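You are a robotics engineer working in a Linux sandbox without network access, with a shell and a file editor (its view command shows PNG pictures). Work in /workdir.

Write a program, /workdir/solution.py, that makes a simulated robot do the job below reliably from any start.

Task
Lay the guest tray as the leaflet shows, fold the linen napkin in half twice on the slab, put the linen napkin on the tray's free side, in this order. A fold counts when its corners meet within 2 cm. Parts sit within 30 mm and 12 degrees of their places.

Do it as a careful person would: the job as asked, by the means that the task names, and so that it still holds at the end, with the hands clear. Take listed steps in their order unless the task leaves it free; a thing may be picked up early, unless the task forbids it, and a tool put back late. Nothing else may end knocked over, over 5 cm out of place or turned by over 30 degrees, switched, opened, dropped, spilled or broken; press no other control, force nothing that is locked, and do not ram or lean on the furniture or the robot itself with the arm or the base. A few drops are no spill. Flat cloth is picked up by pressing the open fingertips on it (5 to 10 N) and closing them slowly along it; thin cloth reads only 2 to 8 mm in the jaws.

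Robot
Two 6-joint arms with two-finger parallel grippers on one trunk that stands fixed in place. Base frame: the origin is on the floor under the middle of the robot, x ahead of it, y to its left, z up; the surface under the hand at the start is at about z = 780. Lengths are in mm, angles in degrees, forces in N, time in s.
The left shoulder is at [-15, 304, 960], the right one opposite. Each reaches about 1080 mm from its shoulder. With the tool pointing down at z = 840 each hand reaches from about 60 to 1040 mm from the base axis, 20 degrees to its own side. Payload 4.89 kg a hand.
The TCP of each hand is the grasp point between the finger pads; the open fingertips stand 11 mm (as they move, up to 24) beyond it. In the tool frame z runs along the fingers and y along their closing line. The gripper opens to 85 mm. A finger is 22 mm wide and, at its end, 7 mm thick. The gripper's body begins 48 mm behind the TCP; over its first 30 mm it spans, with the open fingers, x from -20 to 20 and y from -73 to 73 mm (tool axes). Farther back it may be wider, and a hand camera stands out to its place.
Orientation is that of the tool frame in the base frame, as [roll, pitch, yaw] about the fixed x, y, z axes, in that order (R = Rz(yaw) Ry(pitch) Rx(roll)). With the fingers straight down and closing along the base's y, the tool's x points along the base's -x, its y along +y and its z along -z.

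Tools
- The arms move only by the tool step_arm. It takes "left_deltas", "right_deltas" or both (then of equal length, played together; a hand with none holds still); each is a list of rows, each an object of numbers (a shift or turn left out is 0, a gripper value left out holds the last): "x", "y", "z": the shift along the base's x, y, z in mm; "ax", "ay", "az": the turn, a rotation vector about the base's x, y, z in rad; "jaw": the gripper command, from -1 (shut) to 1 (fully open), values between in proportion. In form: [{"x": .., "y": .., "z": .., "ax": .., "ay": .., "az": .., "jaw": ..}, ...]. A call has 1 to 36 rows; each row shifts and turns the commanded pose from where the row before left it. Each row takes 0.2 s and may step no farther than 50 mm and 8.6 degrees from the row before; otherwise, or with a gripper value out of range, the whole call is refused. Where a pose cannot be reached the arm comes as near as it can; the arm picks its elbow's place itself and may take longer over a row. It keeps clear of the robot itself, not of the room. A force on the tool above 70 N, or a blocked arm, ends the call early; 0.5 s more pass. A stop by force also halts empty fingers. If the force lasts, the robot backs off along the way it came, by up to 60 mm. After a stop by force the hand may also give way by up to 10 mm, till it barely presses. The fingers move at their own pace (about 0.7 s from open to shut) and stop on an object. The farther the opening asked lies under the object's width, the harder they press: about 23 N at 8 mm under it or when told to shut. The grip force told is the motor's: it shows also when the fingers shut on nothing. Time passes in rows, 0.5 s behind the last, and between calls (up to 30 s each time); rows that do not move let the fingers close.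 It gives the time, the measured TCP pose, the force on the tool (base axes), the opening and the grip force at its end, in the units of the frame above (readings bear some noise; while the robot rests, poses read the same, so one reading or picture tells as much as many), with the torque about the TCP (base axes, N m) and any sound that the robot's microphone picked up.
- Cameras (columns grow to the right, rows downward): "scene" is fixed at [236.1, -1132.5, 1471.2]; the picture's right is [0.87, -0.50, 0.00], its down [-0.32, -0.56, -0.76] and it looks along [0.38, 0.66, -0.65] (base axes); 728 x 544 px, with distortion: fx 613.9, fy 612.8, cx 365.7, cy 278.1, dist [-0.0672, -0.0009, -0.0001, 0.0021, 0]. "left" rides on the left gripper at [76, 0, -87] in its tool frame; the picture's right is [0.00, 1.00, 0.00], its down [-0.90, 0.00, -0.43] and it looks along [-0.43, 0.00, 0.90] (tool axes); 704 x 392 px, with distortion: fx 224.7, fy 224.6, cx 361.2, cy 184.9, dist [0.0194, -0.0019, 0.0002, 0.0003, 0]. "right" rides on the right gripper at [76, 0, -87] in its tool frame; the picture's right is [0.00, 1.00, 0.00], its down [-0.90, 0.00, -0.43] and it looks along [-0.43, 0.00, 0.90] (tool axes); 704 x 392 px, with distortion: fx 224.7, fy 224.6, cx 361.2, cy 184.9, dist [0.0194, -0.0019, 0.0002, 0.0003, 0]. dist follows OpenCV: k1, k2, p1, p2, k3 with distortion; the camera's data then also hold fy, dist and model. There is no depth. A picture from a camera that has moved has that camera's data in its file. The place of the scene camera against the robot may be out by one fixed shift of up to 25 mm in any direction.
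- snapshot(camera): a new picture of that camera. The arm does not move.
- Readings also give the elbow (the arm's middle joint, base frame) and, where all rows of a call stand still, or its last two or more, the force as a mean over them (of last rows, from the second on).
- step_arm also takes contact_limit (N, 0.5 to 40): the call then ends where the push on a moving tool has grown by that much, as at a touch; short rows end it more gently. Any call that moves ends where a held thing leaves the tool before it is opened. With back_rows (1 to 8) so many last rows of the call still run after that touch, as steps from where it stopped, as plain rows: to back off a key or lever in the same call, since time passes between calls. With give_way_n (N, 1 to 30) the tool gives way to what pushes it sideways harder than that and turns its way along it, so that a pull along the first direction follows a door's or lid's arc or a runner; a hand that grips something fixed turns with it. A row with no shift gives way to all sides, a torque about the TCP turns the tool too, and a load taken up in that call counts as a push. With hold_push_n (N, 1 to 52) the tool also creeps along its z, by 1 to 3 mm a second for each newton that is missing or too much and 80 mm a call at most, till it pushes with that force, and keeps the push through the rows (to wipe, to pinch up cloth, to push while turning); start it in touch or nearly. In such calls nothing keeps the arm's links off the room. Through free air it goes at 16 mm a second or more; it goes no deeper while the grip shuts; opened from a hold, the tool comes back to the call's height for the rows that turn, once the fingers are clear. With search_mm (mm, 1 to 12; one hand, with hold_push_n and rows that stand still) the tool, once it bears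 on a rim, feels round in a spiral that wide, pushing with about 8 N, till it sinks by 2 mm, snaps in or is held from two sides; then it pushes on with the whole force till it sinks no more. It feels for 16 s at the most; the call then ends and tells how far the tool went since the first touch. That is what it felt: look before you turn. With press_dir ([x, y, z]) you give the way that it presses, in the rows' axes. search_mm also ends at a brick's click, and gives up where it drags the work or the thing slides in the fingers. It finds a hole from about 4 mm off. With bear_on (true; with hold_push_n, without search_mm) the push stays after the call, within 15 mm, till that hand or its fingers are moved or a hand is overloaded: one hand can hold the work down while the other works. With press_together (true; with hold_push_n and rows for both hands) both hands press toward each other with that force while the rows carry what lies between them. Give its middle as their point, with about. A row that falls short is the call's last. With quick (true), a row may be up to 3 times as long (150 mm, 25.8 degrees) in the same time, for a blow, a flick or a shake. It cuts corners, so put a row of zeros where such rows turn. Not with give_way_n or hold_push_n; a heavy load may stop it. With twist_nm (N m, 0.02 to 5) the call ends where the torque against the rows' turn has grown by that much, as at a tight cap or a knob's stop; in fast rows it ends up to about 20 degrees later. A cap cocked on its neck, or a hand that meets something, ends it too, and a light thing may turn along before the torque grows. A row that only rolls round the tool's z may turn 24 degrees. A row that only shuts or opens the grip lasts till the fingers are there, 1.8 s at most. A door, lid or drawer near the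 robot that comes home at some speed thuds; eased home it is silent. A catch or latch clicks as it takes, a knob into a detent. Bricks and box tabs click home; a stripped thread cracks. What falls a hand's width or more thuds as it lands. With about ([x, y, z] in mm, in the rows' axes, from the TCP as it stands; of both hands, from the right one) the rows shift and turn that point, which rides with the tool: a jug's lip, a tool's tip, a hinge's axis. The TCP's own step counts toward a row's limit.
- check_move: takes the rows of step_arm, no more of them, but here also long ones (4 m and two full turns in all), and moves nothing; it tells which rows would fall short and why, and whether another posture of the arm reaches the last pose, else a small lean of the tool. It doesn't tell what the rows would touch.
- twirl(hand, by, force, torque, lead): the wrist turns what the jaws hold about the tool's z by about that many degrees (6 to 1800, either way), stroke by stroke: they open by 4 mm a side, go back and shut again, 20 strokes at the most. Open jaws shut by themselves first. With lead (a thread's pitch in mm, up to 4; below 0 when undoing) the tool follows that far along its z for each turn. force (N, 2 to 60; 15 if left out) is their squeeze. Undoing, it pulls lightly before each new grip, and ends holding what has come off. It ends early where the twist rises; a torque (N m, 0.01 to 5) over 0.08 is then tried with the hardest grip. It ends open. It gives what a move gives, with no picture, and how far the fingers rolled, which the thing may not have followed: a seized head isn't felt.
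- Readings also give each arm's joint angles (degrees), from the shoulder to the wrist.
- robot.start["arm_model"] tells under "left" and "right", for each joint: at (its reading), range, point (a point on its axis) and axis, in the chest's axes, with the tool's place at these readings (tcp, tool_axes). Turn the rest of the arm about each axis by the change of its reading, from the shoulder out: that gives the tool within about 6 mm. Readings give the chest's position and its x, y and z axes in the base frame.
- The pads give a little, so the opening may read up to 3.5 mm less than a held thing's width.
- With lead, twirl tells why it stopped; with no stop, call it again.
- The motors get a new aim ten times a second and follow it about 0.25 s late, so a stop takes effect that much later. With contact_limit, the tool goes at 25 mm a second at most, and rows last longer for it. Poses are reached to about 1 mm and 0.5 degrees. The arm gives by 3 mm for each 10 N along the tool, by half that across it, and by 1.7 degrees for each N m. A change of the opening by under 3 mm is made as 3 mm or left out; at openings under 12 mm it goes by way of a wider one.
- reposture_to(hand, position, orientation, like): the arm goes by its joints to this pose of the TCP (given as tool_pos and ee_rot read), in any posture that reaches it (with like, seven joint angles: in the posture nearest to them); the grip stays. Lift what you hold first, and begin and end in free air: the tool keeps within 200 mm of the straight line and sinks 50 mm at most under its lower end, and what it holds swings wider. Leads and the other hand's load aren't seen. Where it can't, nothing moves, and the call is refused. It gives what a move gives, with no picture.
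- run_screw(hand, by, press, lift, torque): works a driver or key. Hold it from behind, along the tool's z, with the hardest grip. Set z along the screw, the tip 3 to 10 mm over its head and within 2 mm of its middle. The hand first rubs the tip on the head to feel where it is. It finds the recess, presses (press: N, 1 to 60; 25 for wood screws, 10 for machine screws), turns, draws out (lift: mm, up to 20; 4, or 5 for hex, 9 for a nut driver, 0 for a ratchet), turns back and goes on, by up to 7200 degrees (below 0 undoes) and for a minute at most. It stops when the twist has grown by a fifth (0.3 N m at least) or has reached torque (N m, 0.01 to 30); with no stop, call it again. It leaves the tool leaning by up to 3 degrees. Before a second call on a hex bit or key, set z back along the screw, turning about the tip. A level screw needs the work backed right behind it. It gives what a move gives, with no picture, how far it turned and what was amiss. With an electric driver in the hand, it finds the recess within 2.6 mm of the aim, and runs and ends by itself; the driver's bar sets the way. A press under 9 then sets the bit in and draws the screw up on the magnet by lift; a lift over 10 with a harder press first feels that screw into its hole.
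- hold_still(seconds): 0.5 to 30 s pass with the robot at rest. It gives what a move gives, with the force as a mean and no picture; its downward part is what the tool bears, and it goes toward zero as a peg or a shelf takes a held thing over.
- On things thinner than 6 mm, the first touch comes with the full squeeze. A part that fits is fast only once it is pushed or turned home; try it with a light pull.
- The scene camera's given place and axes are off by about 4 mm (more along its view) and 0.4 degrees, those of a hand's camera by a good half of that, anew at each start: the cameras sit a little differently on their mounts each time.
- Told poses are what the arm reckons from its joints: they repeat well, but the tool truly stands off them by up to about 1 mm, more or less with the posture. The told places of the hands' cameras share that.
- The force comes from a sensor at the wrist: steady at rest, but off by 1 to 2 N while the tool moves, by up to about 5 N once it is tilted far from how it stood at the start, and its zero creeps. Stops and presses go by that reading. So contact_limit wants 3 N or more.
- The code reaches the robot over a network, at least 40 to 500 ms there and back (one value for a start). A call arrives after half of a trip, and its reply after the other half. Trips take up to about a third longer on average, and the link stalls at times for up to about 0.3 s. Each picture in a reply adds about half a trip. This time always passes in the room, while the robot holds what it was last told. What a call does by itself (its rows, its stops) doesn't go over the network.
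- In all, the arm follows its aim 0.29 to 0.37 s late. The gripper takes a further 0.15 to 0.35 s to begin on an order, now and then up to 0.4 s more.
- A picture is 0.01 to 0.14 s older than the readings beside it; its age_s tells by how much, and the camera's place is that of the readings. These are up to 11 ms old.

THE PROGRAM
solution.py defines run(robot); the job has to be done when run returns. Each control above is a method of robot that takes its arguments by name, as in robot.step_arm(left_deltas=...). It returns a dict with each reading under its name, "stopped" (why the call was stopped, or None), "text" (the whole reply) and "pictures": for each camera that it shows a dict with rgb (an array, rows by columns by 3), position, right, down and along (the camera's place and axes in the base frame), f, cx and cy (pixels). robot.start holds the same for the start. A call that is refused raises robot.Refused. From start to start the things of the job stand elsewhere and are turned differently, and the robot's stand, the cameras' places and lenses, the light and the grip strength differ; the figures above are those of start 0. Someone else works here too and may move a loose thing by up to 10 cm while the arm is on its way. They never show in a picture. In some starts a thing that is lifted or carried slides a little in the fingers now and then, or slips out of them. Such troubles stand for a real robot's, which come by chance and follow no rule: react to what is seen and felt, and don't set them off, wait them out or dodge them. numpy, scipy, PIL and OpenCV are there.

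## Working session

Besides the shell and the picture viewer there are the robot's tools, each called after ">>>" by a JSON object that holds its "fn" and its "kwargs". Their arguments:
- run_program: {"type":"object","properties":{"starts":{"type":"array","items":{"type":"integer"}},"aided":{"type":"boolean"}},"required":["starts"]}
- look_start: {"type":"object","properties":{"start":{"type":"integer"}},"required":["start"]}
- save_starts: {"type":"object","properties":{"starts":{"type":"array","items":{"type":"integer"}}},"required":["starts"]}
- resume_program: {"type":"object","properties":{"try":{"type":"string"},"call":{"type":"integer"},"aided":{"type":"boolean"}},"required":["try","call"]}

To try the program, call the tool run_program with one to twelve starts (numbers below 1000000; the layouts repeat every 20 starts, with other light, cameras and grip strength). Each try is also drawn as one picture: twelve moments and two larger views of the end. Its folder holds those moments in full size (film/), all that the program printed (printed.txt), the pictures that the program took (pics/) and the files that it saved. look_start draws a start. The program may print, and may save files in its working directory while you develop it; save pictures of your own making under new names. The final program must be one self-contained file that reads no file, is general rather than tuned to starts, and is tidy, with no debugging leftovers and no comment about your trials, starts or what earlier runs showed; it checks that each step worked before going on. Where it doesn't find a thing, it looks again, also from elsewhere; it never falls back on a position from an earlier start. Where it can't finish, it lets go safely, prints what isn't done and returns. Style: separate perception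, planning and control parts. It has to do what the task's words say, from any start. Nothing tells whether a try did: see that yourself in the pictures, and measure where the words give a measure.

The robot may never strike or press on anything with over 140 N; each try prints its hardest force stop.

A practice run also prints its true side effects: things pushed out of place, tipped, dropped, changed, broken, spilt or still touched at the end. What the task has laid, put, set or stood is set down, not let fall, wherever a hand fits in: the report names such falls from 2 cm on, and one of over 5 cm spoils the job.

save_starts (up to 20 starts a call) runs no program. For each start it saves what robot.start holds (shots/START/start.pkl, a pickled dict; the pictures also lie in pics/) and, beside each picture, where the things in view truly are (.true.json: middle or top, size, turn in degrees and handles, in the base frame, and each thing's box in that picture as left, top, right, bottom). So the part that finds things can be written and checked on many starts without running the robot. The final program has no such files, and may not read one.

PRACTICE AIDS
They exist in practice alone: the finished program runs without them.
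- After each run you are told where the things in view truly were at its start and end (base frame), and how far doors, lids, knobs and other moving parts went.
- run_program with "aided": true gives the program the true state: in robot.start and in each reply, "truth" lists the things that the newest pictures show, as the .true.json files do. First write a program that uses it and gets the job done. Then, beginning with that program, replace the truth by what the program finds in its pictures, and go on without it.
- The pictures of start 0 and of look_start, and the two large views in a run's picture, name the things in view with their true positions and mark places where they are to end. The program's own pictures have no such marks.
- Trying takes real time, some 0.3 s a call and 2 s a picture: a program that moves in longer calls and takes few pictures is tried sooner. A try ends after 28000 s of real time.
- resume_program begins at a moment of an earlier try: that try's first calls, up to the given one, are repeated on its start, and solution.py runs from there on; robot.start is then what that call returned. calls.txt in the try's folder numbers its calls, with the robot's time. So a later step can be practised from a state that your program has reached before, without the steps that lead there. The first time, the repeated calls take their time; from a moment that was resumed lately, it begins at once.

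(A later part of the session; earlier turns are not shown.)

>>> {"fn": "run_program", "kwargs": {"starts": [84,85,86,87,88,89,90,91,92,93,94,95], "aided": true}}

```text
start 84: the program ran to its end; ended at 434 s after 169 calls; force stops 0; side effects: none; picture: runs/072_start84/film.png
truly, at the start (base frame, mm): guest tray middle [600.0, -310.0, 792.0], turned -90.0 degrees; teacup middle [964.0, -635.0, 811.0], turned -98.0 degrees; teacup middle [727.0, 27.0, 811.0], turned -90.0 degrees; creamer middle [808.0, -464.0, 813.0], turned -87.0 degrees; tea saucer middle [507.0, 23.0, 791.0], turned 76.0 degrees; wrapped tea cake middle [803.0, -374.0, 791.0], turned -97.0 degrees; wrapped rice cake middle [788.0, -227.0, 791.0], turned -79.0 degrees; linen napkin middle [516.0, -715.0, 796.0], its own corners [[529.0, -703.0, 781.0], [525.0, -795.0, 807.0], [573.0, -795.0, 781.0], [539.0, -575.0, 781.0]], 31% lying open; slab top [920.0, -200.0, 780.0], turned -90.0 degrees; tray's free side top [552.0, -225.0, 782.0], turned -90.0 degrees
truly, at the end (base frame, mm): guest tray middle [600.0, -310.0, 792.0], turned -90.0 degrees; teacup middle [964.0, -635.0, 811.0], turned -98.0 degrees; teacup middle [683.0, -200.0, 814.0], turned 88.0 degrees; creamer middle [808.0, -464.0, 813.0], turned -87.0 degrees; tea saucer middle [544.0, -399.0, 794.0], turned 75.0 degrees; wrapped tea cake middle [803.0, -374.0, 791.0], turned -97.0 degrees; wrapped rice cake middle [788.0, -227.0, 791.0], turned -79.0 degrees; linen napkin middle [554.0, -220.0, 787.0], its own corners [[626.0, -163.0, 784.0], [622.0, -167.0, 788.0], [615.0, -152.0, 792.0], [607.0, -148.0, 784.0]], 26% lying open; tray's free side top [552.0, -225.0, 782.0], turned -90.0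 degrees; large cup middle [739.0, 508.0, 814.0], turned 58.0 degrees

start 85: the program ran to its end; ended at 396 s after 168 calls; force stops 0; side effects: none; picture: runs/072_start85/film.png
truly, at the start (base frame, mm): guest tray middle [555.0, -353.0, 792.0], turned -91.0 degrees; teacup middle [736.0, -694.0, 811.0], turned -115.0 degrees; teacup middle [686.0, -26.0, 811.0], turned 2.0 degrees; creamer middle [785.0, -504.0, 813.0], turned -97.0 degrees; tea saucer middle [486.0, -14.0, 791.0], turned -114.0 degrees; wrapped tea cake middle [767.0, -378.0, 791.0], turned -93.0 degrees; wrapped rice cake middle [764.0, -277.0, 791.0], turned -95.0 degrees; linen napkin middle [503.0, -721.0, 797.0], its own corners [[513.0, -721.0, 781.0], [463.0, -800.0, 781.0], [494.0, -710.0, 828.0], [557.0, -595.0, 781.0]], 27% lying open; slab top [870.0, -250.0, 780.0], turned -90.0 degrees; tray's free side top [509.0, -267.0, 782.0], turned -91.0 degrees
truly, at the end (base frame, mm): guest tray middle [555.0, -353.0, 792.0], turned -91.0 degrees; teacup middle [736.0, -694.0, 811.0], turned -115.0 degrees; teacup middle [644.0, -247.0, 814.0], turned 88.0 degrees; creamer middle [785.0, -504.0, 813.0], turned -97.0 degrees; tea saucer middle [498.0, -436.0, 794.0], turned -114.0 degrees; wrapped tea cake middle [767.0, -378.0, 791.0], turned -93.0 degrees; wrapped rice cake middle [764.0, -277.0, 791.0], turned -95.0 degrees; linen napkin middle [503.0, -267.0, 786.0], its own corners [[560.0, -195.0, 785.0], [560.0, -199.0, 784.0], [568.0, -201.0, 786.0], [559.0, -193.0, 786.0]], 26% lying open; slab top [870.0, -250.0, 780.0], turned -90.0 degrees; tray's free side top [509.0, -267.0, 782.0], turned -91.0 degrees; large cup middle [689.0, 458.0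, 814.0], turned 58.0 degrees

start 86: the program ran to its end; ended at 517 s after 191 calls; force stops 0; side effects: none; picture: runs/072_start86/film.png
truly, at the start (base frame, mm): guest tray middle [465.0, -247.0, 792.0], turned -86.0 degrees; teacup middle [749.0, -576.0, 811.0], turned 93.0 degrees; teacup middle [605.0, 64.0, 811.0], turned -5.0 degrees; creamer middle [687.0, -380.0, 813.0], turned -106.0 degrees; tea saucer middle [402.0, 132.0, 791.0], turned 100.0 degrees; wrapped tea cake middle [714.0, -272.0, 791.0], turned -83.0 degrees; wrapped rice cake middle [716.0, -197.0, 791.0], turned -91.0 degrees; linen napkin middle [380.0, -624.0, 795.0], its own corners [[425.0, -656.0, 784.0], [391.0, -714.0, 781.0], [445.0, -563.0, 812.0], [406.0, -506.0, 781.0]], 26% lying open; slab top [820.0, -150.0, 780.0], turned -90.0 degrees; tray's free side top [411.0, -166.0, 782.0], turned -86.0 degrees; tower post middle [580.0, -890.0, 894.0], turned -90.0 degrees; tower post middle [580.0, -945.0, 894.0], turned -90.0 degrees; filter stone middle [470.0, -920.0, 799.0], turned -90.0 degrees; tank lid middle [385.0, -965.0, 796.0], turned -90.0 degrees
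truly, at the end (base frame, mm): guest tray middle [465.0, -247.0, 792.0], turned -86.0 degrees; teacup middle [749.0, -576.0, 811.0], turned 93.0 degrees; teacup middle [538.0, -132.0, 814.0], turned 93.0 degrees; creamer middle [687.0, -380.0, 813.0], turned -106.0 degrees; tea saucer middle [416.0, -339.0, 794.0], turned 130.0 degrees; wrapped tea cake middle [714.0, -272.0, 791.0], turned -83.0 degrees; wrapped rice cake middle [716.0, -197.0, 791.0], turned -91.0 degrees; linen napkin middle [534.0, 162.0, 782.0], its own corners [[389.0, 276.0, 793.0], [436.0, 37.0, 781.0], [682.0, 47.0, 783.0], [649.0, 306.0, 781.0]], 96% lying open; tray's free side top [411.0, -166.0, 782.0], turned -86.0 degrees; large cup middle [639.0, 558.0, 814.0], turned 58.0 degrees
Stopped: dev time cap. Not done: folding the napkin and putting it on the tray; the last check of the tray.

start 87: the program ran to its end; ended at 478 s after 186 calls; force stops 0; side effects: none; picture: runs/072_start87/film.png
truly, at the start (base frame, mm): guest tray middle [550.0, -260.0, 792.0], turned -90.0 degrees; teacup middle [792.0, -538.0, 811.0], turned -148.0 degrees; teacup middle [672.0, 57.0, 811.0], turned 16.0 degrees; creamer middle [755.0, -381.0, 813.0], turned -110.0 degrees; tea saucer middle [488.0, 108.0, 791.0], turned -14.0 degrees; wrapped tea cake middle [740.0, -301.0, 791.0], turned -87.0 degrees; wrapped rice cake middle [738.0, -183.0, 791.0], turned -104.0 degrees; linen napkin middle [473.0, -684.0, 798.0], its own corners [[506.0, -687.0, 781.0], [470.0, -770.0, 781.0], [519.0, -664.0, 802.0], [502.0, -554.0, 781.0]], 25% lying open; slab top [870.0, -150.0, 780.0], turned -90.0 degrees; tray's free side top [502.0, -175.0, 782.0], turned -90.0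 degrees; leaflet middle [933.0, -161.0, 913.0], turned -90.0 degrees
truly, at the end (base frame, mm): guest tray middle [550.0, -260.0, 792.0], turned -90.0 degrees; teacup middle [792.0, -538.0, 811.0], turned -148.0 degrees; teacup middle [633.0, -153.0, 814.0], turned 93.0 degrees; creamer middle [755.0, -381.0, 813.0], turned -110.0 degrees; tea saucer middle [495.0, -348.0, 794.0], turned -14.0 degrees; wrapped tea cake middle [740.0, -301.0, 791.0], turned -87.0 degrees; wrapped rice cake middle [738.0, -183.0, 791.0], turned -104.0 degrees; linen napkin middle [682.0, 180.0, 784.0], its own corners [[635.0, 75.0, 780.0], [637.0, 316.0, 781.0], [607.0, 302.0, 781.0], [633.0, 50.0, 781.0]], 47% lying open; slab top [870.0, -150.0, 780.0], turned -90.0 degrees; tray's free side top [502.0, -175.0, 782.0], turned -90.0 degrees; large cup middle [689.0, 558.0, 814.0], turned 58.0 degrees
Stopped: dev time cap. Not done: folding the napkin and putting it on the tray; the last check of the tray.

start 88: the program ran to its end; ended at 554 s after 234 calls; force stops 0; side effects: none; picture: runs/072_start88/film.png
truly, at the start (base frame, mm): guest tray middle [603.0, -409.0, 792.0], turned -90.0 degrees; teacup middle [859.0, -739.0, 811.0], turned -11.0 degrees; teacup middle [746.0, -103.0, 811.0], turned 82.0 degrees; creamer middle [811.0, -572.0, 813.0], turned -91.0 degrees; tea saucer middle [538.0, -57.0, 791.0], turned -152.0 degrees; wrapped tea cake middle [806.0, -428.0, 791.0], turned -65.0 degrees; wrapped rice cake middle [795.0, -322.0, 791.0], turned -83.0 degrees; linen napkin middle [552.0, -858.0, 795.0], its own corners [[554.0, -838.0, 781.0], [499.0, -932.0, 781.0], [666.0, -919.0, 781.0], [602.0, -734.0, 781.0]],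 33% lying open; slab top [920.0, -300.0, 780.0], turned -90.0 degrees; tray's free side top [555.0, -324.0, 782.0], turned -90.0 degrees
truly, at the end (base frame, mm): guest tray middle [603.0, -409.0, 792.0], turned -90.0 degrees; teacup middle [859.0, -739.0, 811.0], turned -11.0 degrees; teacup middle [689.0, -301.0, 814.0], turned 88.0 degrees; creamer middle [811.0, -572.0, 813.0], turned -91.0 degrees; tea saucer middle [548.0, -492.0, 794.0], turned -152.0 degrees; wrapped tea cake middle [806.0, -428.0, 791.0], turned -65.0 degrees; wrapped rice cake middle [795.0, -322.0, 791.0], turned -83.0 degrees; linen napkin middle [554.0, -316.0, 787.0], its own corners [[608.0, -250.0, 787.0], [614.0, -252.0, 790.0], [615.0, -255.0, 791.0], [606.0, -247.0, 784.0]], 24% lying open; slab top [920.0, -300.0, 780.0], turned -90.0 degrees; tray's free side top [555.0, -324.0, 782.0], turned -90.0 degrees

start 89: the program ran to its end; ended at 472 s after 184 calls; force stops 0; side effects: none; picture: runs/072_start89/film.png
truly, at the start (base frame, mm): guest tray middle [536.0, -309.0, 792.0], turned -91.0 degrees; teacup middle [735.0, -615.0, 811.0], turned -172.0 degrees; teacup middle [695.0, 8.0, 811.0], turned 36.0 degrees; creamer middle [736.0, -473.0, 813.0], turned -90.0 degrees; tea saucer middle [469.0, 29.0, 791.0], turned -97.0 degrees; wrapped tea cake middle [767.0, -316.0, 791.0], turned -92.0 degrees; wrapped rice cake middle [768.0, -223.0, 791.0], turned -84.0 degrees; linen napkin middle [495.0, -755.0, 796.0], its own corners [[508.0, -749.0, 781.0], [493.0, -846.0, 781.0], [491.0, -715.0, 815.0], [525.0, -618.0, 781.0]], 24% lying open; slab top [870.0, -200.0, 780.0], turned -90.0 degrees; tray's free side top [489.0,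 -224.0, 782.0], turned -91.0 degrees
truly, at the end (base frame, mm): guest tray middle [536.0, -309.0, 792.0], turned -91.0 degrees; teacup middle [735.0, -615.0, 811.0], turned -172.0 degrees; teacup middle [622.0, -202.0, 814.0], turned 90.0 degrees; creamer middle [736.0, -473.0, 813.0], turned -90.0 degrees; tea saucer middle [480.0, -397.0, 794.0], turned -97.0 degrees; wrapped tea cake middle [767.0, -316.0, 791.0], turned -92.0 degrees; wrapped rice cake middle [768.0, -223.0, 791.0], turned -84.0 degrees; linen napkin middle [512.0, 111.0, 784.0], its own corners [[634.0, 33.0, 781.0], [611.0, 5.0, 785.0], [533.0, 241.0, 781.0], [494.0, 232.0, 780.0]], 48% lying open; tray's free side top [489.0, -224.0, 782.0], turned -91.0 degrees; large cup middle [689.0, 508.0, 814.0], turned 58.0 degrees
Stopped: dev time cap. Not done: folding the napkin and putting it on the tray; the last check of the tray.

start 90: the program ran to its end; ended at 444 s after 160 calls; force stops 0; side effects: none; picture: runs/072_start90/film.png
truly, at the start (base frame, mm): guest tray middle [551.0, -388.0, 792.0], turned -91.0 degrees; teacup middle [753.0, -684.0, 811.0], turned -162.0 degrees; teacup middle [673.0, -100.0, 811.0], turned 8.0 degrees; creamer middle [784.0, -572.0, 813.0], turned -91.0 degrees; tea saucer middle [512.0, -51.0, 791.0], turned -89.0 degrees; wrapped tea cake middle [755.0, -424.0, 791.0], turned -76.0 degrees; wrapped rice cake middle [756.0, -347.0, 791.0], turned -86.0 degrees; linen napkin middle [498.0, -812.0, 796.0], its own corners [[506.0, -797.0, 784.0], [470.0, -892.0, 781.0], [526.0, -900.0, 781.0], [556.0, -686.0, 781.0]], 33% lying open; slab top [870.0, -300.0, 780.0], turned -90.0 degrees; tray's free side top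 [504.0, -303.0, 782.0], turned -91.0 degrees
truly, at the end (base frame, mm): guest tray middle [551.0, -388.0, 792.0], turned -91.0 degrees; teacup middle [753.0, -684.0, 811.0], turned -162.0 degrees; teacup middle [637.0, -280.0, 814.0], turned 89.0 degrees; creamer middle [784.0, -572.0, 813.0], turned -91.0 degrees; tea saucer middle [494.0, -474.0, 794.0], turned -89.0 degrees; wrapped tea cake middle [755.0, -424.0, 791.0], turned -76.0 degrees; wrapped rice cake middle [756.0, -347.0, 791.0], turned -86.0 degrees; linen napkin middle [624.0, 99.0, 785.0], its own corners [[553.0, 118.0, 781.0], [491.0, -3.0, 781.0], [711.0, -15.0, 781.0], [743.0, 185.0, 781.0]], 67% lying open; slab top [870.0, -300.0, 780.0], turned -90.0 degrees; tray's free side top [504.0, -303.0, 782.0], turned -91.0 degrees; large cup middle [689.0, 408.0, 814.0], turned 58.0 degrees
Stopped: dev time cap. Not done: folding the napkin and putting it on the tray; the last check of the tray.

start 91: the program ran to its end; ended at 451 s after 170 calls; force stops 0; side effects: none; picture: runs/072_start91/film.png
truly, at the start (base frame, mm): guest tray middle [473.0, -260.0, 792.0], turned -87.0 degrees; teacup middle [723.0, -552.0, 811.0], turned 174.0 degrees; teacup middle [597.0, 56.0, 811.0], turned 74.0 degrees; creamer middle [724.0, -418.0, 813.0], turned -87.0 degrees; tea saucer middle [403.0, 127.0, 791.0], turned 173.0 degrees; wrapped tea cake middle [695.0, -326.0, 791.0], turned -115.0 degrees; wrapped rice cake middle [677.0, -197.0, 791.0], turned -72.0 degrees; linen napkin middle [514.0, -637.0, 796.0], its own corners [[534.0, -640.0, 781.0], [491.0, -723.0, 781.0], [582.0, -656.0, 789.0], [584.0, -527.0, 781.0]], 30% lying open; slab top [820.0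, -150.0, 780.0], turned -90.0 degrees; tray's free side top [420.0, -177.0, 782.0], turned -87.0 degrees; tower post middle [580.0, -890.0, 894.0], turned -90.0 degrees
truly, at the end (base frame, mm): guest tray middle [473.0, -260.0, 792.0], turned -87.0 degrees; teacup middle [723.0, -552.0, 811.0], turned 174.0 degrees; teacup middle [549.0, -145.0, 814.0], turned 94.0 degrees; creamer middle [724.0, -418.0, 813.0], turned -87.0 degrees; tea saucer middle [422.0, -349.0, 794.0], turned 173.0 degrees; wrapped tea cake middle [695.0, -326.0, 791.0], turned -115.0 degrees; wrapped rice cake middle [677.0, -197.0, 791.0], turned -72.0 degrees; linen napkin middle [404.0, 133.0, 785.0], its own corners [[331.0, 204.0, 781.0], [333.0, 177.0, 781.0], [334.0, 181.0, 781.0], [348.0, 185.0, 781.0]], 28% lying open; slab top [820.0, -150.0, 780.0], turned -90.0 degrees; tray's free side top [420.0, -177.0, 782.0], turned -87.0 degrees; large cup middle [639.0, 558.0, 814.0], turned 58.0 degrees
Stopped: dev time cap. Not done: folding the napkin and putting it on the tray; the last check of the tray.

start 92: the program ran to its end; ended at 420 s after 162 calls; force stops 0; side effects: none; picture: runs/072_start92/film.png
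truly, at the start (base frame, mm): guest tray middle [553.0, -246.0, 792.0], turned -88.0 degrees; teacup middle [728.0, -561.0, 811.0], turned -149.0 degrees; teacup middle [620.0, 65.0, 811.0], turned -4.0 degrees; creamer middle [762.0, -368.0, 813.0], turned -80.0 degrees; tea saucer middle [441.0, 88.0, 791.0], turned -82.0 degrees; wrapped tea cake middle [759.0, -275.0, 791.0], turned -71.0 degrees; wrapped rice cake middle [752.0, -194.0, 791.0], turned -103.0 degrees; linen napkin middle [473.0, -698.0, 797.0], its own corners [[512.0, -692.0, 782.0], [492.0, -789.0, 789.0], [532.0, -675.0, 789.0], [481.0, -579.0, 781.0]], 25% lying open; slab top [870.0, -150.0, 780.0], turned -90.0 degrees; tray's free side top [502.0, -163.0, 782.0], turned -88.0 degrees
truly, at the end (base frame, mm): guest tray middle [553.0, -246.0, 792.0], turned -88.0 degrees; teacup middle [728.0, -561.0, 811.0], turned -149.0 degrees; teacup middle [636.0, -135.0, 814.0], turned 93.0 degrees; creamer middle [762.0, -368.0, 813.0], turned -80.0 degrees; tea saucer middle [503.0, -335.0, 794.0], turned -83.0 degrees; wrapped tea cake middle [759.0, -275.0, 791.0], turned -71.0 degrees; wrapped rice cake middle [752.0, -194.0, 791.0], turned -103.0 degrees; linen napkin middle [503.0, -162.0, 787.0], its own corners [[558.0, -89.0, 784.0], [563.0, -98.0, 784.0], [568.0, -97.0, 785.0], [565.0, -95.0, 785.0]], 26% lying open; slab top [870.0, -150.0, 780.0], turned -90.0 degrees; tray's free side top [502.0, -163.0, 782.0], turned -88.0 degrees; large cup middle [689.0, 558.0, 814.0], turned 58.0 degrees

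start 93: the program ran to its end; ended at 512 s after 204 calls; force stops 0; side effects: none; picture: runs/072_start93/film.png
truly, at the start (base frame, mm): guest tray middle [423.0, -254.0, 792.0], turned -91.0 degrees; teacup middle [682.0, -530.0, 811.0], turned 30.0 degrees; teacup middle [584.0, 78.0, 811.0], turned -141.0 degrees; creamer middle [673.0, -397.0, 813.0], turned -97.0 degrees; tea saucer middle [376.0, 71.0, 791.0], turned -99.0 degrees; wrapped tea cake middle [650.0, -278.0, 791.0], turned -77.0 degrees; wrapped rice cake middle [647.0, -212.0, 791.0], turned -85.0 degrees; linen napkin middle [398.0, -676.0, 796.0], its own corners [[424.0, -671.0, 789.0], [412.0, -775.0, 790.0], [445.0, -648.0, 807.0], [420.0, -561.0, 781.0]], 26% lying open; slab top [770.0, -150.0, 780.0], turned -90.0 degrees; tray's free side top [377.0, -169.0, 782.0], turned -91.0 degrees
truly, at the end (base frame, mm): guest tray middle [423.0, -254.0, 792.0], turned -91.0 degrees; teacup middle [682.0, -530.0, 811.0], turned 30.0 degrees; teacup middle [511.0, -149.0, 814.0], turned 91.0 degrees; creamer middle [673.0, -397.0, 813.0], turned -97.0 degrees; tea saucer middle [366.0, -342.0, 794.0], turned -64.0 degrees; wrapped tea cake middle [650.0, -278.0, 791.0], turned -77.0 degrees; wrapped rice cake middle [647.0, -212.0, 791.0], turned -85.0 degrees; linen napkin middle [382.0, -169.0, 789.0], its own corners [[444.0, -104.0, 789.0], [437.0, -105.0, 784.0], [448.0, -107.0, 788.0], [420.0, -111.0, 792.0]], 25% lying open; slab top [770.0, -150.0, 780.0], turned -90.0 degrees; tray's free side top [377.0, -169.0, 782.0], turned -91.0 degrees; large cup middle [589.0, 558.0, 814.0], turned 58.0 degrees; tower post middle [530.0, -890.0, 894.0],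 turned -90.0 degrees

start 94: the program ran to its end; ended at 434 s after 172 calls; force stops 0; side effects: none; picture: runs/072_start94/film.png
truly, at the start (base frame, mm): guest tray middle [442.0, -304.0, 792.0], turned -95.0 degrees; teacup middle [629.0, -612.0, 811.0], turned -171.0 degrees; teacup middle [569.0, 32.0, 811.0], turned 89.0 degrees; creamer middle [675.0, -427.0, 813.0], turned -93.0 degrees; tea saucer middle [393.0, 28.0, 791.0], turned -168.0 degrees; wrapped tea cake middle [669.0, -317.0, 791.0], turned -74.0 degrees; wrapped rice cake middle [650.0, -230.0, 791.0], turned -105.0 degrees; linen napkin middle [400.0, -723.0, 796.0], its own corners [[407.0, -714.0, 780.0], [394.0, -804.0, 781.0], [443.0, -699.0, 817.0], [447.0, -589.0, 781.0]], 25% lying open; slab top [770.0, -200.0, 780.0], turned -90.0 degrees; tray's free side top [401.0, -215.0, 782.0], turned -95.0 degrees; tower post middle [530.0, -940.0, 894.0], turned -90.0 degrees; tower post middle [530.0, -995.0, 894.0], turned -90.0 degrees
truly, at the end (base frame, mm): guest tray middle [442.0, -304.0, 792.0], turned -95.0 degrees; teacup middle [629.0, -612.0, 811.0], turned -171.0 degrees; teacup middle [533.0, -203.0, 814.0], turned 86.0 degrees; creamer middle [675.0, -427.0, 813.0], turned -93.0 degrees; tea saucer middle [378.0, -389.0, 794.0], turned -168.0 degrees; wrapped tea cake middle [669.0, -317.0, 791.0], turned -74.0 degrees; wrapped rice cake middle [650.0, -230.0, 791.0], turned -105.0 degrees; linen napkin middle [506.0, 218.0, 784.0], its own corners [[412.0, 80.0, 781.0], [424.0, 242.0, 781.0], [653.0, 336.0, 782.0], [467.0, 288.0, 781.0]], 53% lying open; slab top [770.0, -200.0, 780.0], turned -90.0 degrees; tray's free side top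 [401.0, -215.0, 782.0], turned -95.0 degrees; large cup middle [589.0, 508.0, 814.0], turned 58.0 degrees
Stopped: dev time cap. Not done: folding the napkin and putting it on the tray; the last check of the tray.

start 95: the program ran to its end; ended at 471 s after 179 calls; force stops 0; side effects: none; picture: runs/072_start95/film.png
truly, at the start (base frame, mm): guest tray middle [450.0, -360.0, 792.0], turned -90.0 degrees; teacup middle [662.0, -660.0, 811.0], turned -167.0 degrees; teacup middle [606.0, -30.0, 811.0], turned -50.0 degrees; creamer middle [664.0, -523.0, 813.0], turned -103.0 degrees; tea saucer middle [404.0, 18.0, 791.0], turned -155.0 degrees; wrapped tea cake middle [641.0, -431.0, 791.0], turned -78.0 degrees; wrapped rice cake middle [648.0, -305.0, 791.0], turned -65.0 degrees; linen napkin middle [384.0, -791.0, 795.0], its own corners [[404.0, -777.0, 781.0], [395.0, -880.0, 793.0], [427.0, -880.0, 781.0], [414.0, -658.0, 781.0]], 29% lying open; tray's free side top [402.0, -275.0, 782.0], turned -90.0 degrees; leaflet middle [813.0, -354.0, 913.0], turned -89.0 degrees
truly, at the end (base frame, mm): guest tray middle [450.0, -360.0, 792.0], turned -90.0 degrees; teacup middle [662.0, -660.0, 811.0], turned -167.0 degrees; teacup middle [535.0, -251.0, 814.0], turned 91.0 degrees; creamer middle [664.0, -523.0, 813.0], turned -103.0 degrees; tea saucer middle [398.0, -441.0, 794.0], turned -155.0 degrees; wrapped tea cake middle [641.0, -431.0, 791.0], turned -78.0 degrees; wrapped rice cake middle [648.0, -305.0, 791.0], turned -65.0 degrees; linen napkin middle [398.0, -274.0, 786.0], its own corners [[334.0, -210.0, 784.0], [334.0, -210.0, 787.0], [333.0, -207.0, 788.0], [333.0, -209.0, 791.0]], 25% lying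 open; tray's free side top [402.0, -275.0, 782.0], turned -90.0 degrees; large cup middle [589.0, 458.0, 814.0], turned 58.0 degrees
```

```bash
cd /workdir; python dev/st.py 072 | cut -c1-150
```

```text
start84 3 {'PLEAT': '64'} 072_start84 spreads 3 strokes 0
    [239] DONE spread None  sides [272, 269, 273, 274] z [3. 2. 1. 1.]
    [296] DONE fold_once True  head 202.0 [(1, 2, [2, -3, -2]), (0, 3, [5, -1, -1])]
         [11.5, 11.3]  [ 17. -15. -13.   4.]
         [11.3, 12.0]  [ 20. -26. -25.   8.]
    [365]   laid ['right', 'left'] [3.6, 4.1]  [[4, 12, -2], [2, 8, 0], [-11, -1, 6], [5, -20, -4]] W 32.0
    [375] DONE fold_again True  [[4, 12, -2], [2, 8, 0], [-11, -1, 5], [5, -20, -4]] W 32.0
    [424] DONE serve True  [[5, 9, -3], [9, 5, 1], [-5, -3, 5], [-9, -11, -3]] W 25.0
start85 9 {'PLEAT': '64'} 072_start85 spreads 2 strokes 1
    [196] DONE spread None  sides [272, 264, 273, 272] z [1. 1. 1. 4.]
    [269] DONE fold_once True  head 202.0 [(2, 3, [4, -3, 0]), (0, 1, [0, -8, 1])]
         [10.8, 11.2]  [ 13.  13. -14. -13.]
         [11.2, 10.8]  [ 28.  27. -28. -28.]
    [329]   laid ['right', 'left'] [3.2, 4.3]  [[-1, -2, -1], [7, 2, 0], [-2, 2, 1], [-4, -2, 0]] W 12.0
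    [338] DONE fold_again True  [[-2, -2, -1], [7, 2, 0], [-1, 2, 2], [-5, -2, 0]] W 12.0
    [386] DONE serve True  [[-2, -2, 0], [2, -2, -1], [4, 6, 1], [-4, -3, 1]] W 12.0
start86 10 {'PLEAT': '60'} 072_start86 spreads 7 strokes 4
start87 11 {'PLEAT': '64'} 072_start87 spreads 5 strokes 1
    [258] DONE spread None  sides [273, 272, 273, 276] z [3. 4. 1. 2.]
    [308] DONE fold_once True  head 22.0 [(0, 3, [-1, 2, 2]), (1, 2, [-2, -2, 0])]
         [11.2, 11.7]  [ 14. -14. -15.  15.]
         [12.1, 11.7]  [ 19. -23. -19.  20.]
    [371]   laid ['right', 'left'] [9.2, 4.0]  [[-14, 15, 0], [-9, 9, 0], [2, -3, 0], [21, -21, 0]] W 50.0
    [382] DONE fold_again False  [[-14, 16, 0], [-8, 8, 0], [2, -3, 0], [20, -21, 0]] W 51.0
start88 2 {'PLEAT': '60'} 072_start88 spreads 4 strokes 4
    [359] DONE spread None  sides [268, 275, 270, 270] z [8. 1. 3. 1.]
    [423] DONE fold_once True  head 202.0 [(1, 2, [0, -5, 4]), (0, 3, [-8, -3, 0])]
         [10.4, 10.4]  [ 16. -12. -14.  17.]
         [10.4, 11.5]  [ 26. -22. -24.  25.]
    [490]   laid ['right', 'left'] [3.5, 4.5]  [[1, -3, -2], [-2, -1, 1], [-4, 1, 4], [4, 4, -4]] W 12.0
    [499] DONE fold_again True  [[2, -3, -2], [-2, -1, 1], [-4, 1, 4], [5, 4, -4]] W 12.0
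    [544] DONE serve True  [[-1, -3, -1], [1, 3, 2], [4, 4, 3], [-4, -5, -4]] W 14.0
start89 6 {'PLEAT': '60'} 072_start89 spreads 4 strokes 1
    [215] DONE spread None  sides [262, 260, 273, 274] z [1. 4. 1. 3.]
    [288] DONE fold_once True  head 202.0 [(2, 3, [2, -2, 0]), (0, 1, [2, -9, 5])]
         [10.8, 11.3]  [ 15.  17. -14. -14.]
         [10.8, 11.5]  [ 22.  18. -26. -25.]
    [359]   laid ['right', 'left'] [3.6, 9.1]  [[-13, -16, 0], [12, 7, 0], [16, 24, 0], [-14, -15, 0]] W 50.0
    [370] DONE fold_again False  [[-13, -16, 0], [12, 7, 0], [16, 24, 0], [-14, -15, 0]] W 50.0
start90 7 {'PLEAT': '64'} 072_start90 spreads 7 strokes 0
start91 1 {'PLEAT': '64'} 072_start91 spreads 3 strokes 4
    [316] DONE spread None  sides [256, 258, 273, 218] z [1. 1. 1. 1.]
    [375] DONE fold_once True  head 22.0 [(2, 3, [5, 4, 0]), (0, 1, [3, -22, 0])]
         [12.0, 11.6]  [ 13.  14. -15. -15.]
         [11.6, 12.4]  [ 22.  22. -24. -23.]
    [436]   laid ['right', 'left'] [4.0, 9.6]  [[-17, -5, 0], [9, -4, 0], [5, -3, 0], [2, 11, 0]] W 26.0
    [446] DONE fold_again False  [[-18, -5, 0], [10, -4, 0], [6, -3, 0], [2, 11, 0]] W 27.0
start92 0 {'PLEAT': '60'} 072_start92 spreads 2 strokes 2
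    [223] DONE spread None  sides [269, 264, 266, 275] z [1. 3. 1. 1.]
    [284] DONE fold_once True  head 202.0 [(2, 3, [4, 2, 0]), (0, 1, [2, -8, 4])]
         [10.4, 10.4]  [ 15.  15. -17. -16.]
         [10.8, 10.8]  [ 22.  22. -21. -20.]
    [346]   laid ['right', 'left'] [3.6, 3.2]  [[-11, -8, 0], [11, 3, 0], [1, 5, 0], [-2, -1, 1]] W 25.0
    [355] DONE fold_again True  [[-11, -8, 0], [11, 3, 0], [2, 5, 0], [-2, 0, 1]] W 25.0
    [408] DONE serve True  [[-6, -5, 0], [3, -1, 0], [2, 4, 0], [0, 1, 0]] W 13.0
start93 8 {'PLEAT': '60'} 072_start93 spreads 2 strokes 5
    [308] DONE spread None  sides [273, 271, 264, 262] z [4. 2. 1. 1.]
    [366] DONE fold_once True  head 202.0 [(0, 1, [0, 0, 3]), (2, 3, [17, 12, 1])]
         [10.4, 11.2]  [ 15.  14. -16. -16.]
         [10.8, 11.2]  [ 24.  23. -23. -23.]
    [438]   laid ['right', 'left'] [3.6, 3.6]  [[-2, 5, 1], [5, 6, -5], [-3, 7, 2], [0, -18, 2]] W 26.0
    [447] DONE fold_again True  [[-3, 6, 1], [4, 6, -5], [-2, 8, 2], [1, -19, 2]] W 27.0
    [501] DONE serve True  [[-3, 7, 1], [-2, 0, -4], [0, 11, 0], [5, -17, 4]] W 29.0
start94 4 {'PLEAT': '60'} 072_start94 spreads 4 strokes 2
    [212] DONE spread None  sides [272, 266, 271, 275] z [5. 2. 1. 1.]
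    [272] DONE fold_once True  head 202.0 [(2, 3, [1, 2, 0]), (0, 1, [-3, -8, 2])]
         [10.9, 10.9]  [ 14.  15. -16. -15.]
         [9.9, 10.9]  [ 30.  30. -30. -30.]
    [323]   laid [] [4.8, 4.8]  [[78, 36, -1], [71, 34, 2], [-75, -36, 0], [-74, -34, -1]] W 169.0
    [334] DONE fold_again False  [[78, 37, -1], [72, 34, 2], [-76, -37, 0], [-74, -35, -1]] W 171.0
start95 5 {'PLEAT': '64'} 072_start95 spreads 3 strokes 1
    [260] DONE spread None  sides [273, 273, 275, 270] z [4. 3. 3. 1.]
    [319] DONE fold_once True  head 22.0 [(2, 3, [-3, -1, 3]), (0, 1, [3, 3, -3])]
         [10.8, 10.8]  [ 13.  12. -12. -13.]
         [11.2, 10.4]  [ 28.  27. -26. -26.]
    [390]   laid ['right', 'left'] [4.8, 4.0]  [[3, -4, -4], [0, 3, 0], [-2, 1, 2], [-2, 1, 4]] W 11.0
    [401] DONE fold_again True  [[3, -4, -4], [0, 3, 0], [-2, 1, 2], [-1, 1, 4]] W 10.0
    [460] DONE serve True  [[1, 0, -4], [1, 0, 0], [-2, 0, 0], [0, 0, 4]] W 7.0
```

```bash
cd /workdir; for s in 84 87 89 91 92 93 94 85 88 95; do echo == $s; awk '/DRAPE fold_again/{p=1} /DONE fold_again/{p=0} p' runs/072_start$s/log.txt | grep -v "> pre\|grip20\|seen\|DRAPE\|laid" | sed -E 's/ top .*//; s/\[\[.*\]\]//' | tr -s ' ' | tr '\n' ';' | cut -c1-700; echo; done
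```

```text
== 84
[338] push 5 [(40.3, 7.5), (40.3, 8.1)];[343] push 11 [(11.5, 7.2), (12.0, 7.5)];[344] bite [11.5, 11.3] ;[348] push 5 [(42.7, 7.7), (42.7, 7.9)];[352] push 11 [(12.0, 8.3), (11.3, 7.1)];[353] bite [11.3, 12.0] ;[355] > grip5 [(4.8, 1.9), (4.8, 0.5)] W 238.0;[356] > grip9 [(4.8, 2.7), (7.9, 0.2)] W 238.0;[357] > grip4 [(4.8, 2.5), (3.6, 9.2)] W 238.0;[361] > hang [(4.1, 0.2), (3.6, 7.4)] W 35.0;

== 87
[347] push 5 [(40.5, 8.6), (40.5, 7.5)];[351] push 11 [(12.1, 6.6), (11.2, 7.1)];[352] bite [11.2, 11.7] ;[356] push 5 [(42.0, 8.0), (42.5, 9.2)];[360] push 11 [(11.7, 7.1), (12.1, 8.7)];[362] bite [12.1, 11.7] ;[363] > grip5 [(4.0, 4.6), (9.7, 21.3)] W 234.0;[368] > hang [(4.0, 4.3), (9.2, 20.2)] W 43.0;

== 89
[334] push 5 [(40.3, 7.4), (40.3, 8.4)];[338] push 11 [(11.5, 8.4), (10.8, 7.5)];[339] bite [10.8, 11.3] ;[344] push 5 [(42.5, 7.7), (42.0, 7.4)];[348] push 11 [(12.0, 6.5), (10.8, 8.5)];[349] bite [10.8, 11.5] ;[350] > grip5 [(9.1, 25.0), (3.6, 6.8)] W 228.0;[355] > hang [(9.1, 20.5), (3.6, 7.1)] W 56.0;

== 91
[410] push 5 [(40.0, 8.1), (40.4, 7.1)];[414] push 11 [(12.0, 8.4), (12.4, 7.0)];[415] bite [12.0, 11.6] ;[419] push 5 [(42.8, 8.2), (42.4, 9.3)];[424] push 11 [(12.4, 7.9), (12.0, 7.0)];[426] bite [11.6, 12.4] ;[427] > grip5 [(10.0, 14.2), (4.4, 1.9)] W 230.0;[432] > hang [(9.6, 13.7), (4.0, 0.8)] W 32.0;

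== 92
[319] push 5 [(40.4, 7.2), (40.8, 7.9)];[323] push 11 [(10.8, 8.0), (10.8, 8.3)];[325] bite [10.4, 10.4] ;[330] push 5 [(42.8, 8.8), (42.4, 8.3)];[333] push 11 [(10.8, 8.9), (10.8, 7.6)];[335] bite [10.8, 10.8] ;[337] > grip5 [(3.2, 4.9), (4.0, 6.5)] W 232.0;[339] off 3.0 True {'right': [-0.5, 0.1, -3.0, 0.3, 0.2, -0.2], 'left': [-0.4, -0.4, -1.5, -0.3, -0.1, 0.3]};[342] > hang [(3.2, 3.9), (3.6, 6.1)] W 27.0;

== 93
[414] push 5 [(40.8, 9.0), (40.0, 7.3)];[417] push 11 [(11.6, 8.1), (10.8, 8.5)];[419] bite [10.4, 11.2] ;[423] push 5 [(42.4, 7.8), (42.8, 8.2)];[426] push 11 [(11.2, 7.7), (11.2, 7.8)];[428] bite [10.8, 11.2] ;[429] > grip5 [(3.6, 4.5), (4.0, 5.9)] W 220.0;[434] > hang [(3.6, 4.0), (3.6, 5.7)] W 31.0;

== 94
[304] push 5 [(40.6, 8.6), (40.0, 7.6)];[308] push 11 [(11.2, 8.9), (11.2, 8.5)];[309] bite [10.9, 10.9] ;[312] push 5 [(42.9, 8.3), (41.9, 6.6)];[316] push 11 [(11.2, 8.8), (10.2, 8.3)];[317] bite [9.9, 10.9] ;[319] > grip5 [(6.1, 9.8), (4.8, 5.4)] W 217.0;[321] STOPPED stopped in row 3 (left hand): the held thing left the tool; the commanded pose is now the measured one;

== 85
[303] push 5 [(40.3, 7.6), (40.9, 7.7)];[309] push 11 [(11.2, 8.7), (10.8, 6.6)];[310] bite [10.8, 11.2] ;[314] push 5 [(42.5, 8.5), (41.9, 8.7)];[319] push 11 [(10.8, 7.9), (11.2, 9.3)];[320] bite [11.2, 10.8] ;[322] > grip5 [(4.3, 11.5), (3.2, 12.8)] W 219.0;[326] > hang [(4.3, 10.7), (3.2, 12.3)] W 25.0;

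== 88
[462] push 5 [(40.3, 8.3), (40.8, 6.7)];[468] push 11 [(10.4, 7.6), (10.4, 9.0)];[469] bite [10.4, 10.4] ;[473] push 5 [(42.9, 7.4), (42.4, 7.4)];[479] push 11 [(11.5, 8.0), (10.4, 7.6)];[480] bite [10.4, 11.5] ;[482] > grip5 [(4.5, 10.6), (3.5, 9.6)] W 221.0;[486] > hang [(4.5, 10.7), (3.5, 9.9)] W 30.0;[493] TEXT left hand out of reach, approached as far as the arm can: row 5 (row 5: joint 3 at its end (1 is at the shoulder); short by 12.0 mm and 0.0 degrees);[493] off 10.9 False {'left': [-1.4, 1.8, -10.7, 0.0, 0.2, -0.4], 'right': [-0.2, -0.3, -0.2, -0.0, 0.0, 0.0]};

== 95
[360] push 5 [(40.0, 7.3), (40.8, 8.1)];[365] push 11 [(10.8, 8.4), (10.8, 8.3)];[367] bite [10.8, 10.8] ;[371] push 5 [(42.0, 8.4), (42.8, 7.1)];[378] push 11 [(10.8, 8.9), (11.2, 8.6)];[379] bite [11.2, 10.4] ;[381] > grip5 [(4.0, 3.5), (4.8, 7.2)] W 217.0;[386] > hang [(4.0, 3.2), (4.8, 6.9)] W 31.0;
```

```bash
cd /workdir; python dev/st.py 059 | grep -E "start|^         \[|laid" | cut -c1-130; cat dev/tc2.py
```

```text
start72 1 {'BITES': '3', 'SHUT': '0'} 059_start72 spreads 4 strokes 0
         [42.4, 42.1]  [ 15.  14. -11. -10.]
         [42.4, 42.4]  [ 20.  20. -23. -22.]
         [3.1, 3.6]  [ 38.  39. -41. -43.]
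    [373]   laid ['right', 'left'] [3.1, 3.6]  [[8, -8, -3], [-1, 0, -1], [-4, -1, 0], [-4, 10, 3]] W 22.0
start73 4 {'BITES': '3', 'SHUT': '1'} 059_start73 spreads 2 strokes 1
         [42.4, 42.4]  [11. 10. -5. -7.]
         [42.0, 41.6]  [ 21.  22. -16. -18.]
         [4.8, 8.8]  [ 33.  37. -31. -32.]
    [316]   laid ['right', 'left'] [2.8, 8.4]  [[-5, -2, -2], [14, 6, -2], [-6, -5, 4], [-4, 2, 0]] W 23.0
start74 7 {'BITES': '3', 'SHUT': '0'} 059_start74 spreads 2 strokes 2
         [41.9, 42.2]  [ 14.  15. -15. -15.]
         [41.6, 41.6]  [ 29.  29. -29. -29.]
         [9.9, 10.2]  [ 39.  52. -46. -39.]
    [332]   laid ['right', 'left'] [3.2, 3.5]  [[-2, -2, 1], [16, 0, 0], [4, 10, 0], [-18, -8, 0]] W 34.0
start75 10 {'BITES': '3', 'SHUT': '1'} 059_start75 spreads 5 strokes 10
         [42.0, 42.0]  [ 11.  12. -11. -13.]
         [41.6, 42.0]  [ 24.  23. -26. -26.]
         [4.0, 3.6]  [ 42.  45. -43. -43.]
    [624]   laid ['right', 'left'] [3.6, 3.2]  [[-6, -2, -3], [5, 1, -3], [-7, -8, 6], [7, 10, 0]] W 24.0
start76 0 {'BITES': '3', 'SHUT': '1'} 059_start76 spreads 3 strokes 4
         [42.2, 42.2]  [  7.  -3. -10.   7.]
         [41.4, 42.2]  [ 19. -13. -23.  19.]
         [3.7, 3.3]  [ 36. -30. -40.  36.]
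    [431]   laid ['right', 'left'] [3.3, 3.3]  [[-12, 0, 0], [-10, -11, 0], [13, 8, 0], [9, 2, 1]] W 30.0
start77 3 {'BITES': '3', 'SHUT': '0'} 059_start77 spreads 4 strokes 4
         [42.0, 42.0]  [ 12. -12. -13.  12.]
         [42.4, 42.0]  [ 24. -26. -27.  24.]
         [3.2, 4.0]  [ 41. -42. -46.  41.]
    [498]   laid ['right', 'left'] [2.9, 4.0]  [[-15, -8, -3], [7, 3, 3], [9, 5, -3], [-2, -1, 4]] W 27.0
start78 2 {'BITES': '3', 'SHUT': '1'} 059_start78 spreads 3 strokes 1
         [42.0, 42.4]  [ 12.   9. -12. -13.]
         [42.0, 42.4]  [ 21.  19. -22. -24.]
         [3.2, 3.6]  [ 39.  39. -43. -44.]
    [350]   laid ['right', 'left'] [3.2, 3.2]  [[6, -1, -2], [0, 5, -1], [-3, -3, 1], [-2, 0, 1]] W 10.0
start79 8 {'BITES': '3', 'SHUT': '1'} 059_start79 spreads 3 strokes 3
         [41.6, 42.1]  [ 15.  -9. -11.  21.]
         [42.3, 42.3]  [ 24. -16. -17.  27.]
         [10.3, 4.4]  [ 40. -30. -31.  37.]
    [410]   laid ['right', 'left'] [9.9, 3.9]  [[2, 2, -2], [-6, 3, 1], [-6, -3, 3], [11, -2, -2]] W 18.0
start80 9 {'BITES': '3', 'SHUT': '0'} 059_start80 spreads 4 strokes 1
         [42.0, 42.3]  [ 11.  11.  -9. -11.]
         [42.0, 42.3]  [ 24.  24. -23. -24.]
         [7.6, 8.1]  [ 39.  39. -35. -37.]
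    [382]   laid ['right', 'left'] [2.5, 2.8]  [[2, -1, 0], [9, -1, 0], [-4, 2, 0], [-7, -1, 0]] W 16.0
start81 11 {'BITES': '3', 'SHUT': '0'} 059_start81 spreads 4 strokes 3
         [42.1, 42.4]  [ 1.  4. -9. -9.]
         [42.4, 42.1]  [ 13.  16. -22. -20.]
         [8.1, 3.2]  [ 39.  43. -43. -30.]
    [469]   laid ['right', 'left'] [7.3, 3.2]  [[-10, 2, 8], [7, 6, -2], [13, 3, -2], [-9, -10, -2]] W 26.0
start82 5 {'BITES': '3', 'SHUT': '0'} 059_start82 spreads 6 strokes 3
         [42.0, 42.4]  [ 11. -13. -12.   9.]
         [42.4, 41.6]  [ 20. -23. -18.  18.]
         [4.1, 10.4]  [ 33. -34. -28.  33.]
    [593]   laid ['right', 'left'] [3.6, 10.4]  [[-4, 3, 0], [19, 16, -4], [-7, -6, -4], [-8, -12, 8]] W 41.0
start83 6 {'BITES': '3', 'SHUT': '1'} 059_start83 spreads 2 strokes 1
         [42.4, 42.0]  [ 13.  13. -13. -14.]
         [42.0, 42.4]  [ 26.  26. -27. -27.]
         [3.6, 3.2]  [ 42.  42. -44. -46.]
    [351]   laid ['right', 'left'] [3.6, 2.8]  [[2, 4, -4], [6, 4, -4], [-3, -11, 14], [-4, 2, -4]] W 25.0
import sys,pickle,numpy as np
for s in sys.argv[2:]:
    ev=pickle.load(open(f'/workdir/runs/{sys.argv[1]}_start{s}/events.pkl','rb')); print(s)
    i=max(k for k,e in enumerate(ev) if e[1]=='DRAPE'); a=np.radians(ev[i][4]['heading']); R=np.array([[np.cos(a),np.sin(a),0],[-np.sin(a),np.cos(a),0],[0,0,1]]); last=None
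    for e in ev[i+12:]:
        C=np.array(e[3],float); X=((C-C.mean(0))@R.T).round().astype(int); w={h[0]:(round(v[0][2]-780),v[2]) for h,v in e[2].items()}
        if np.ptp(X[:,0])<70 and (last is None or abs(X-last).max()>1): print('  ',e[0],e[1],w,X.T.tolist(),'z',round(C[:,2].mean()-780)); last=X
```

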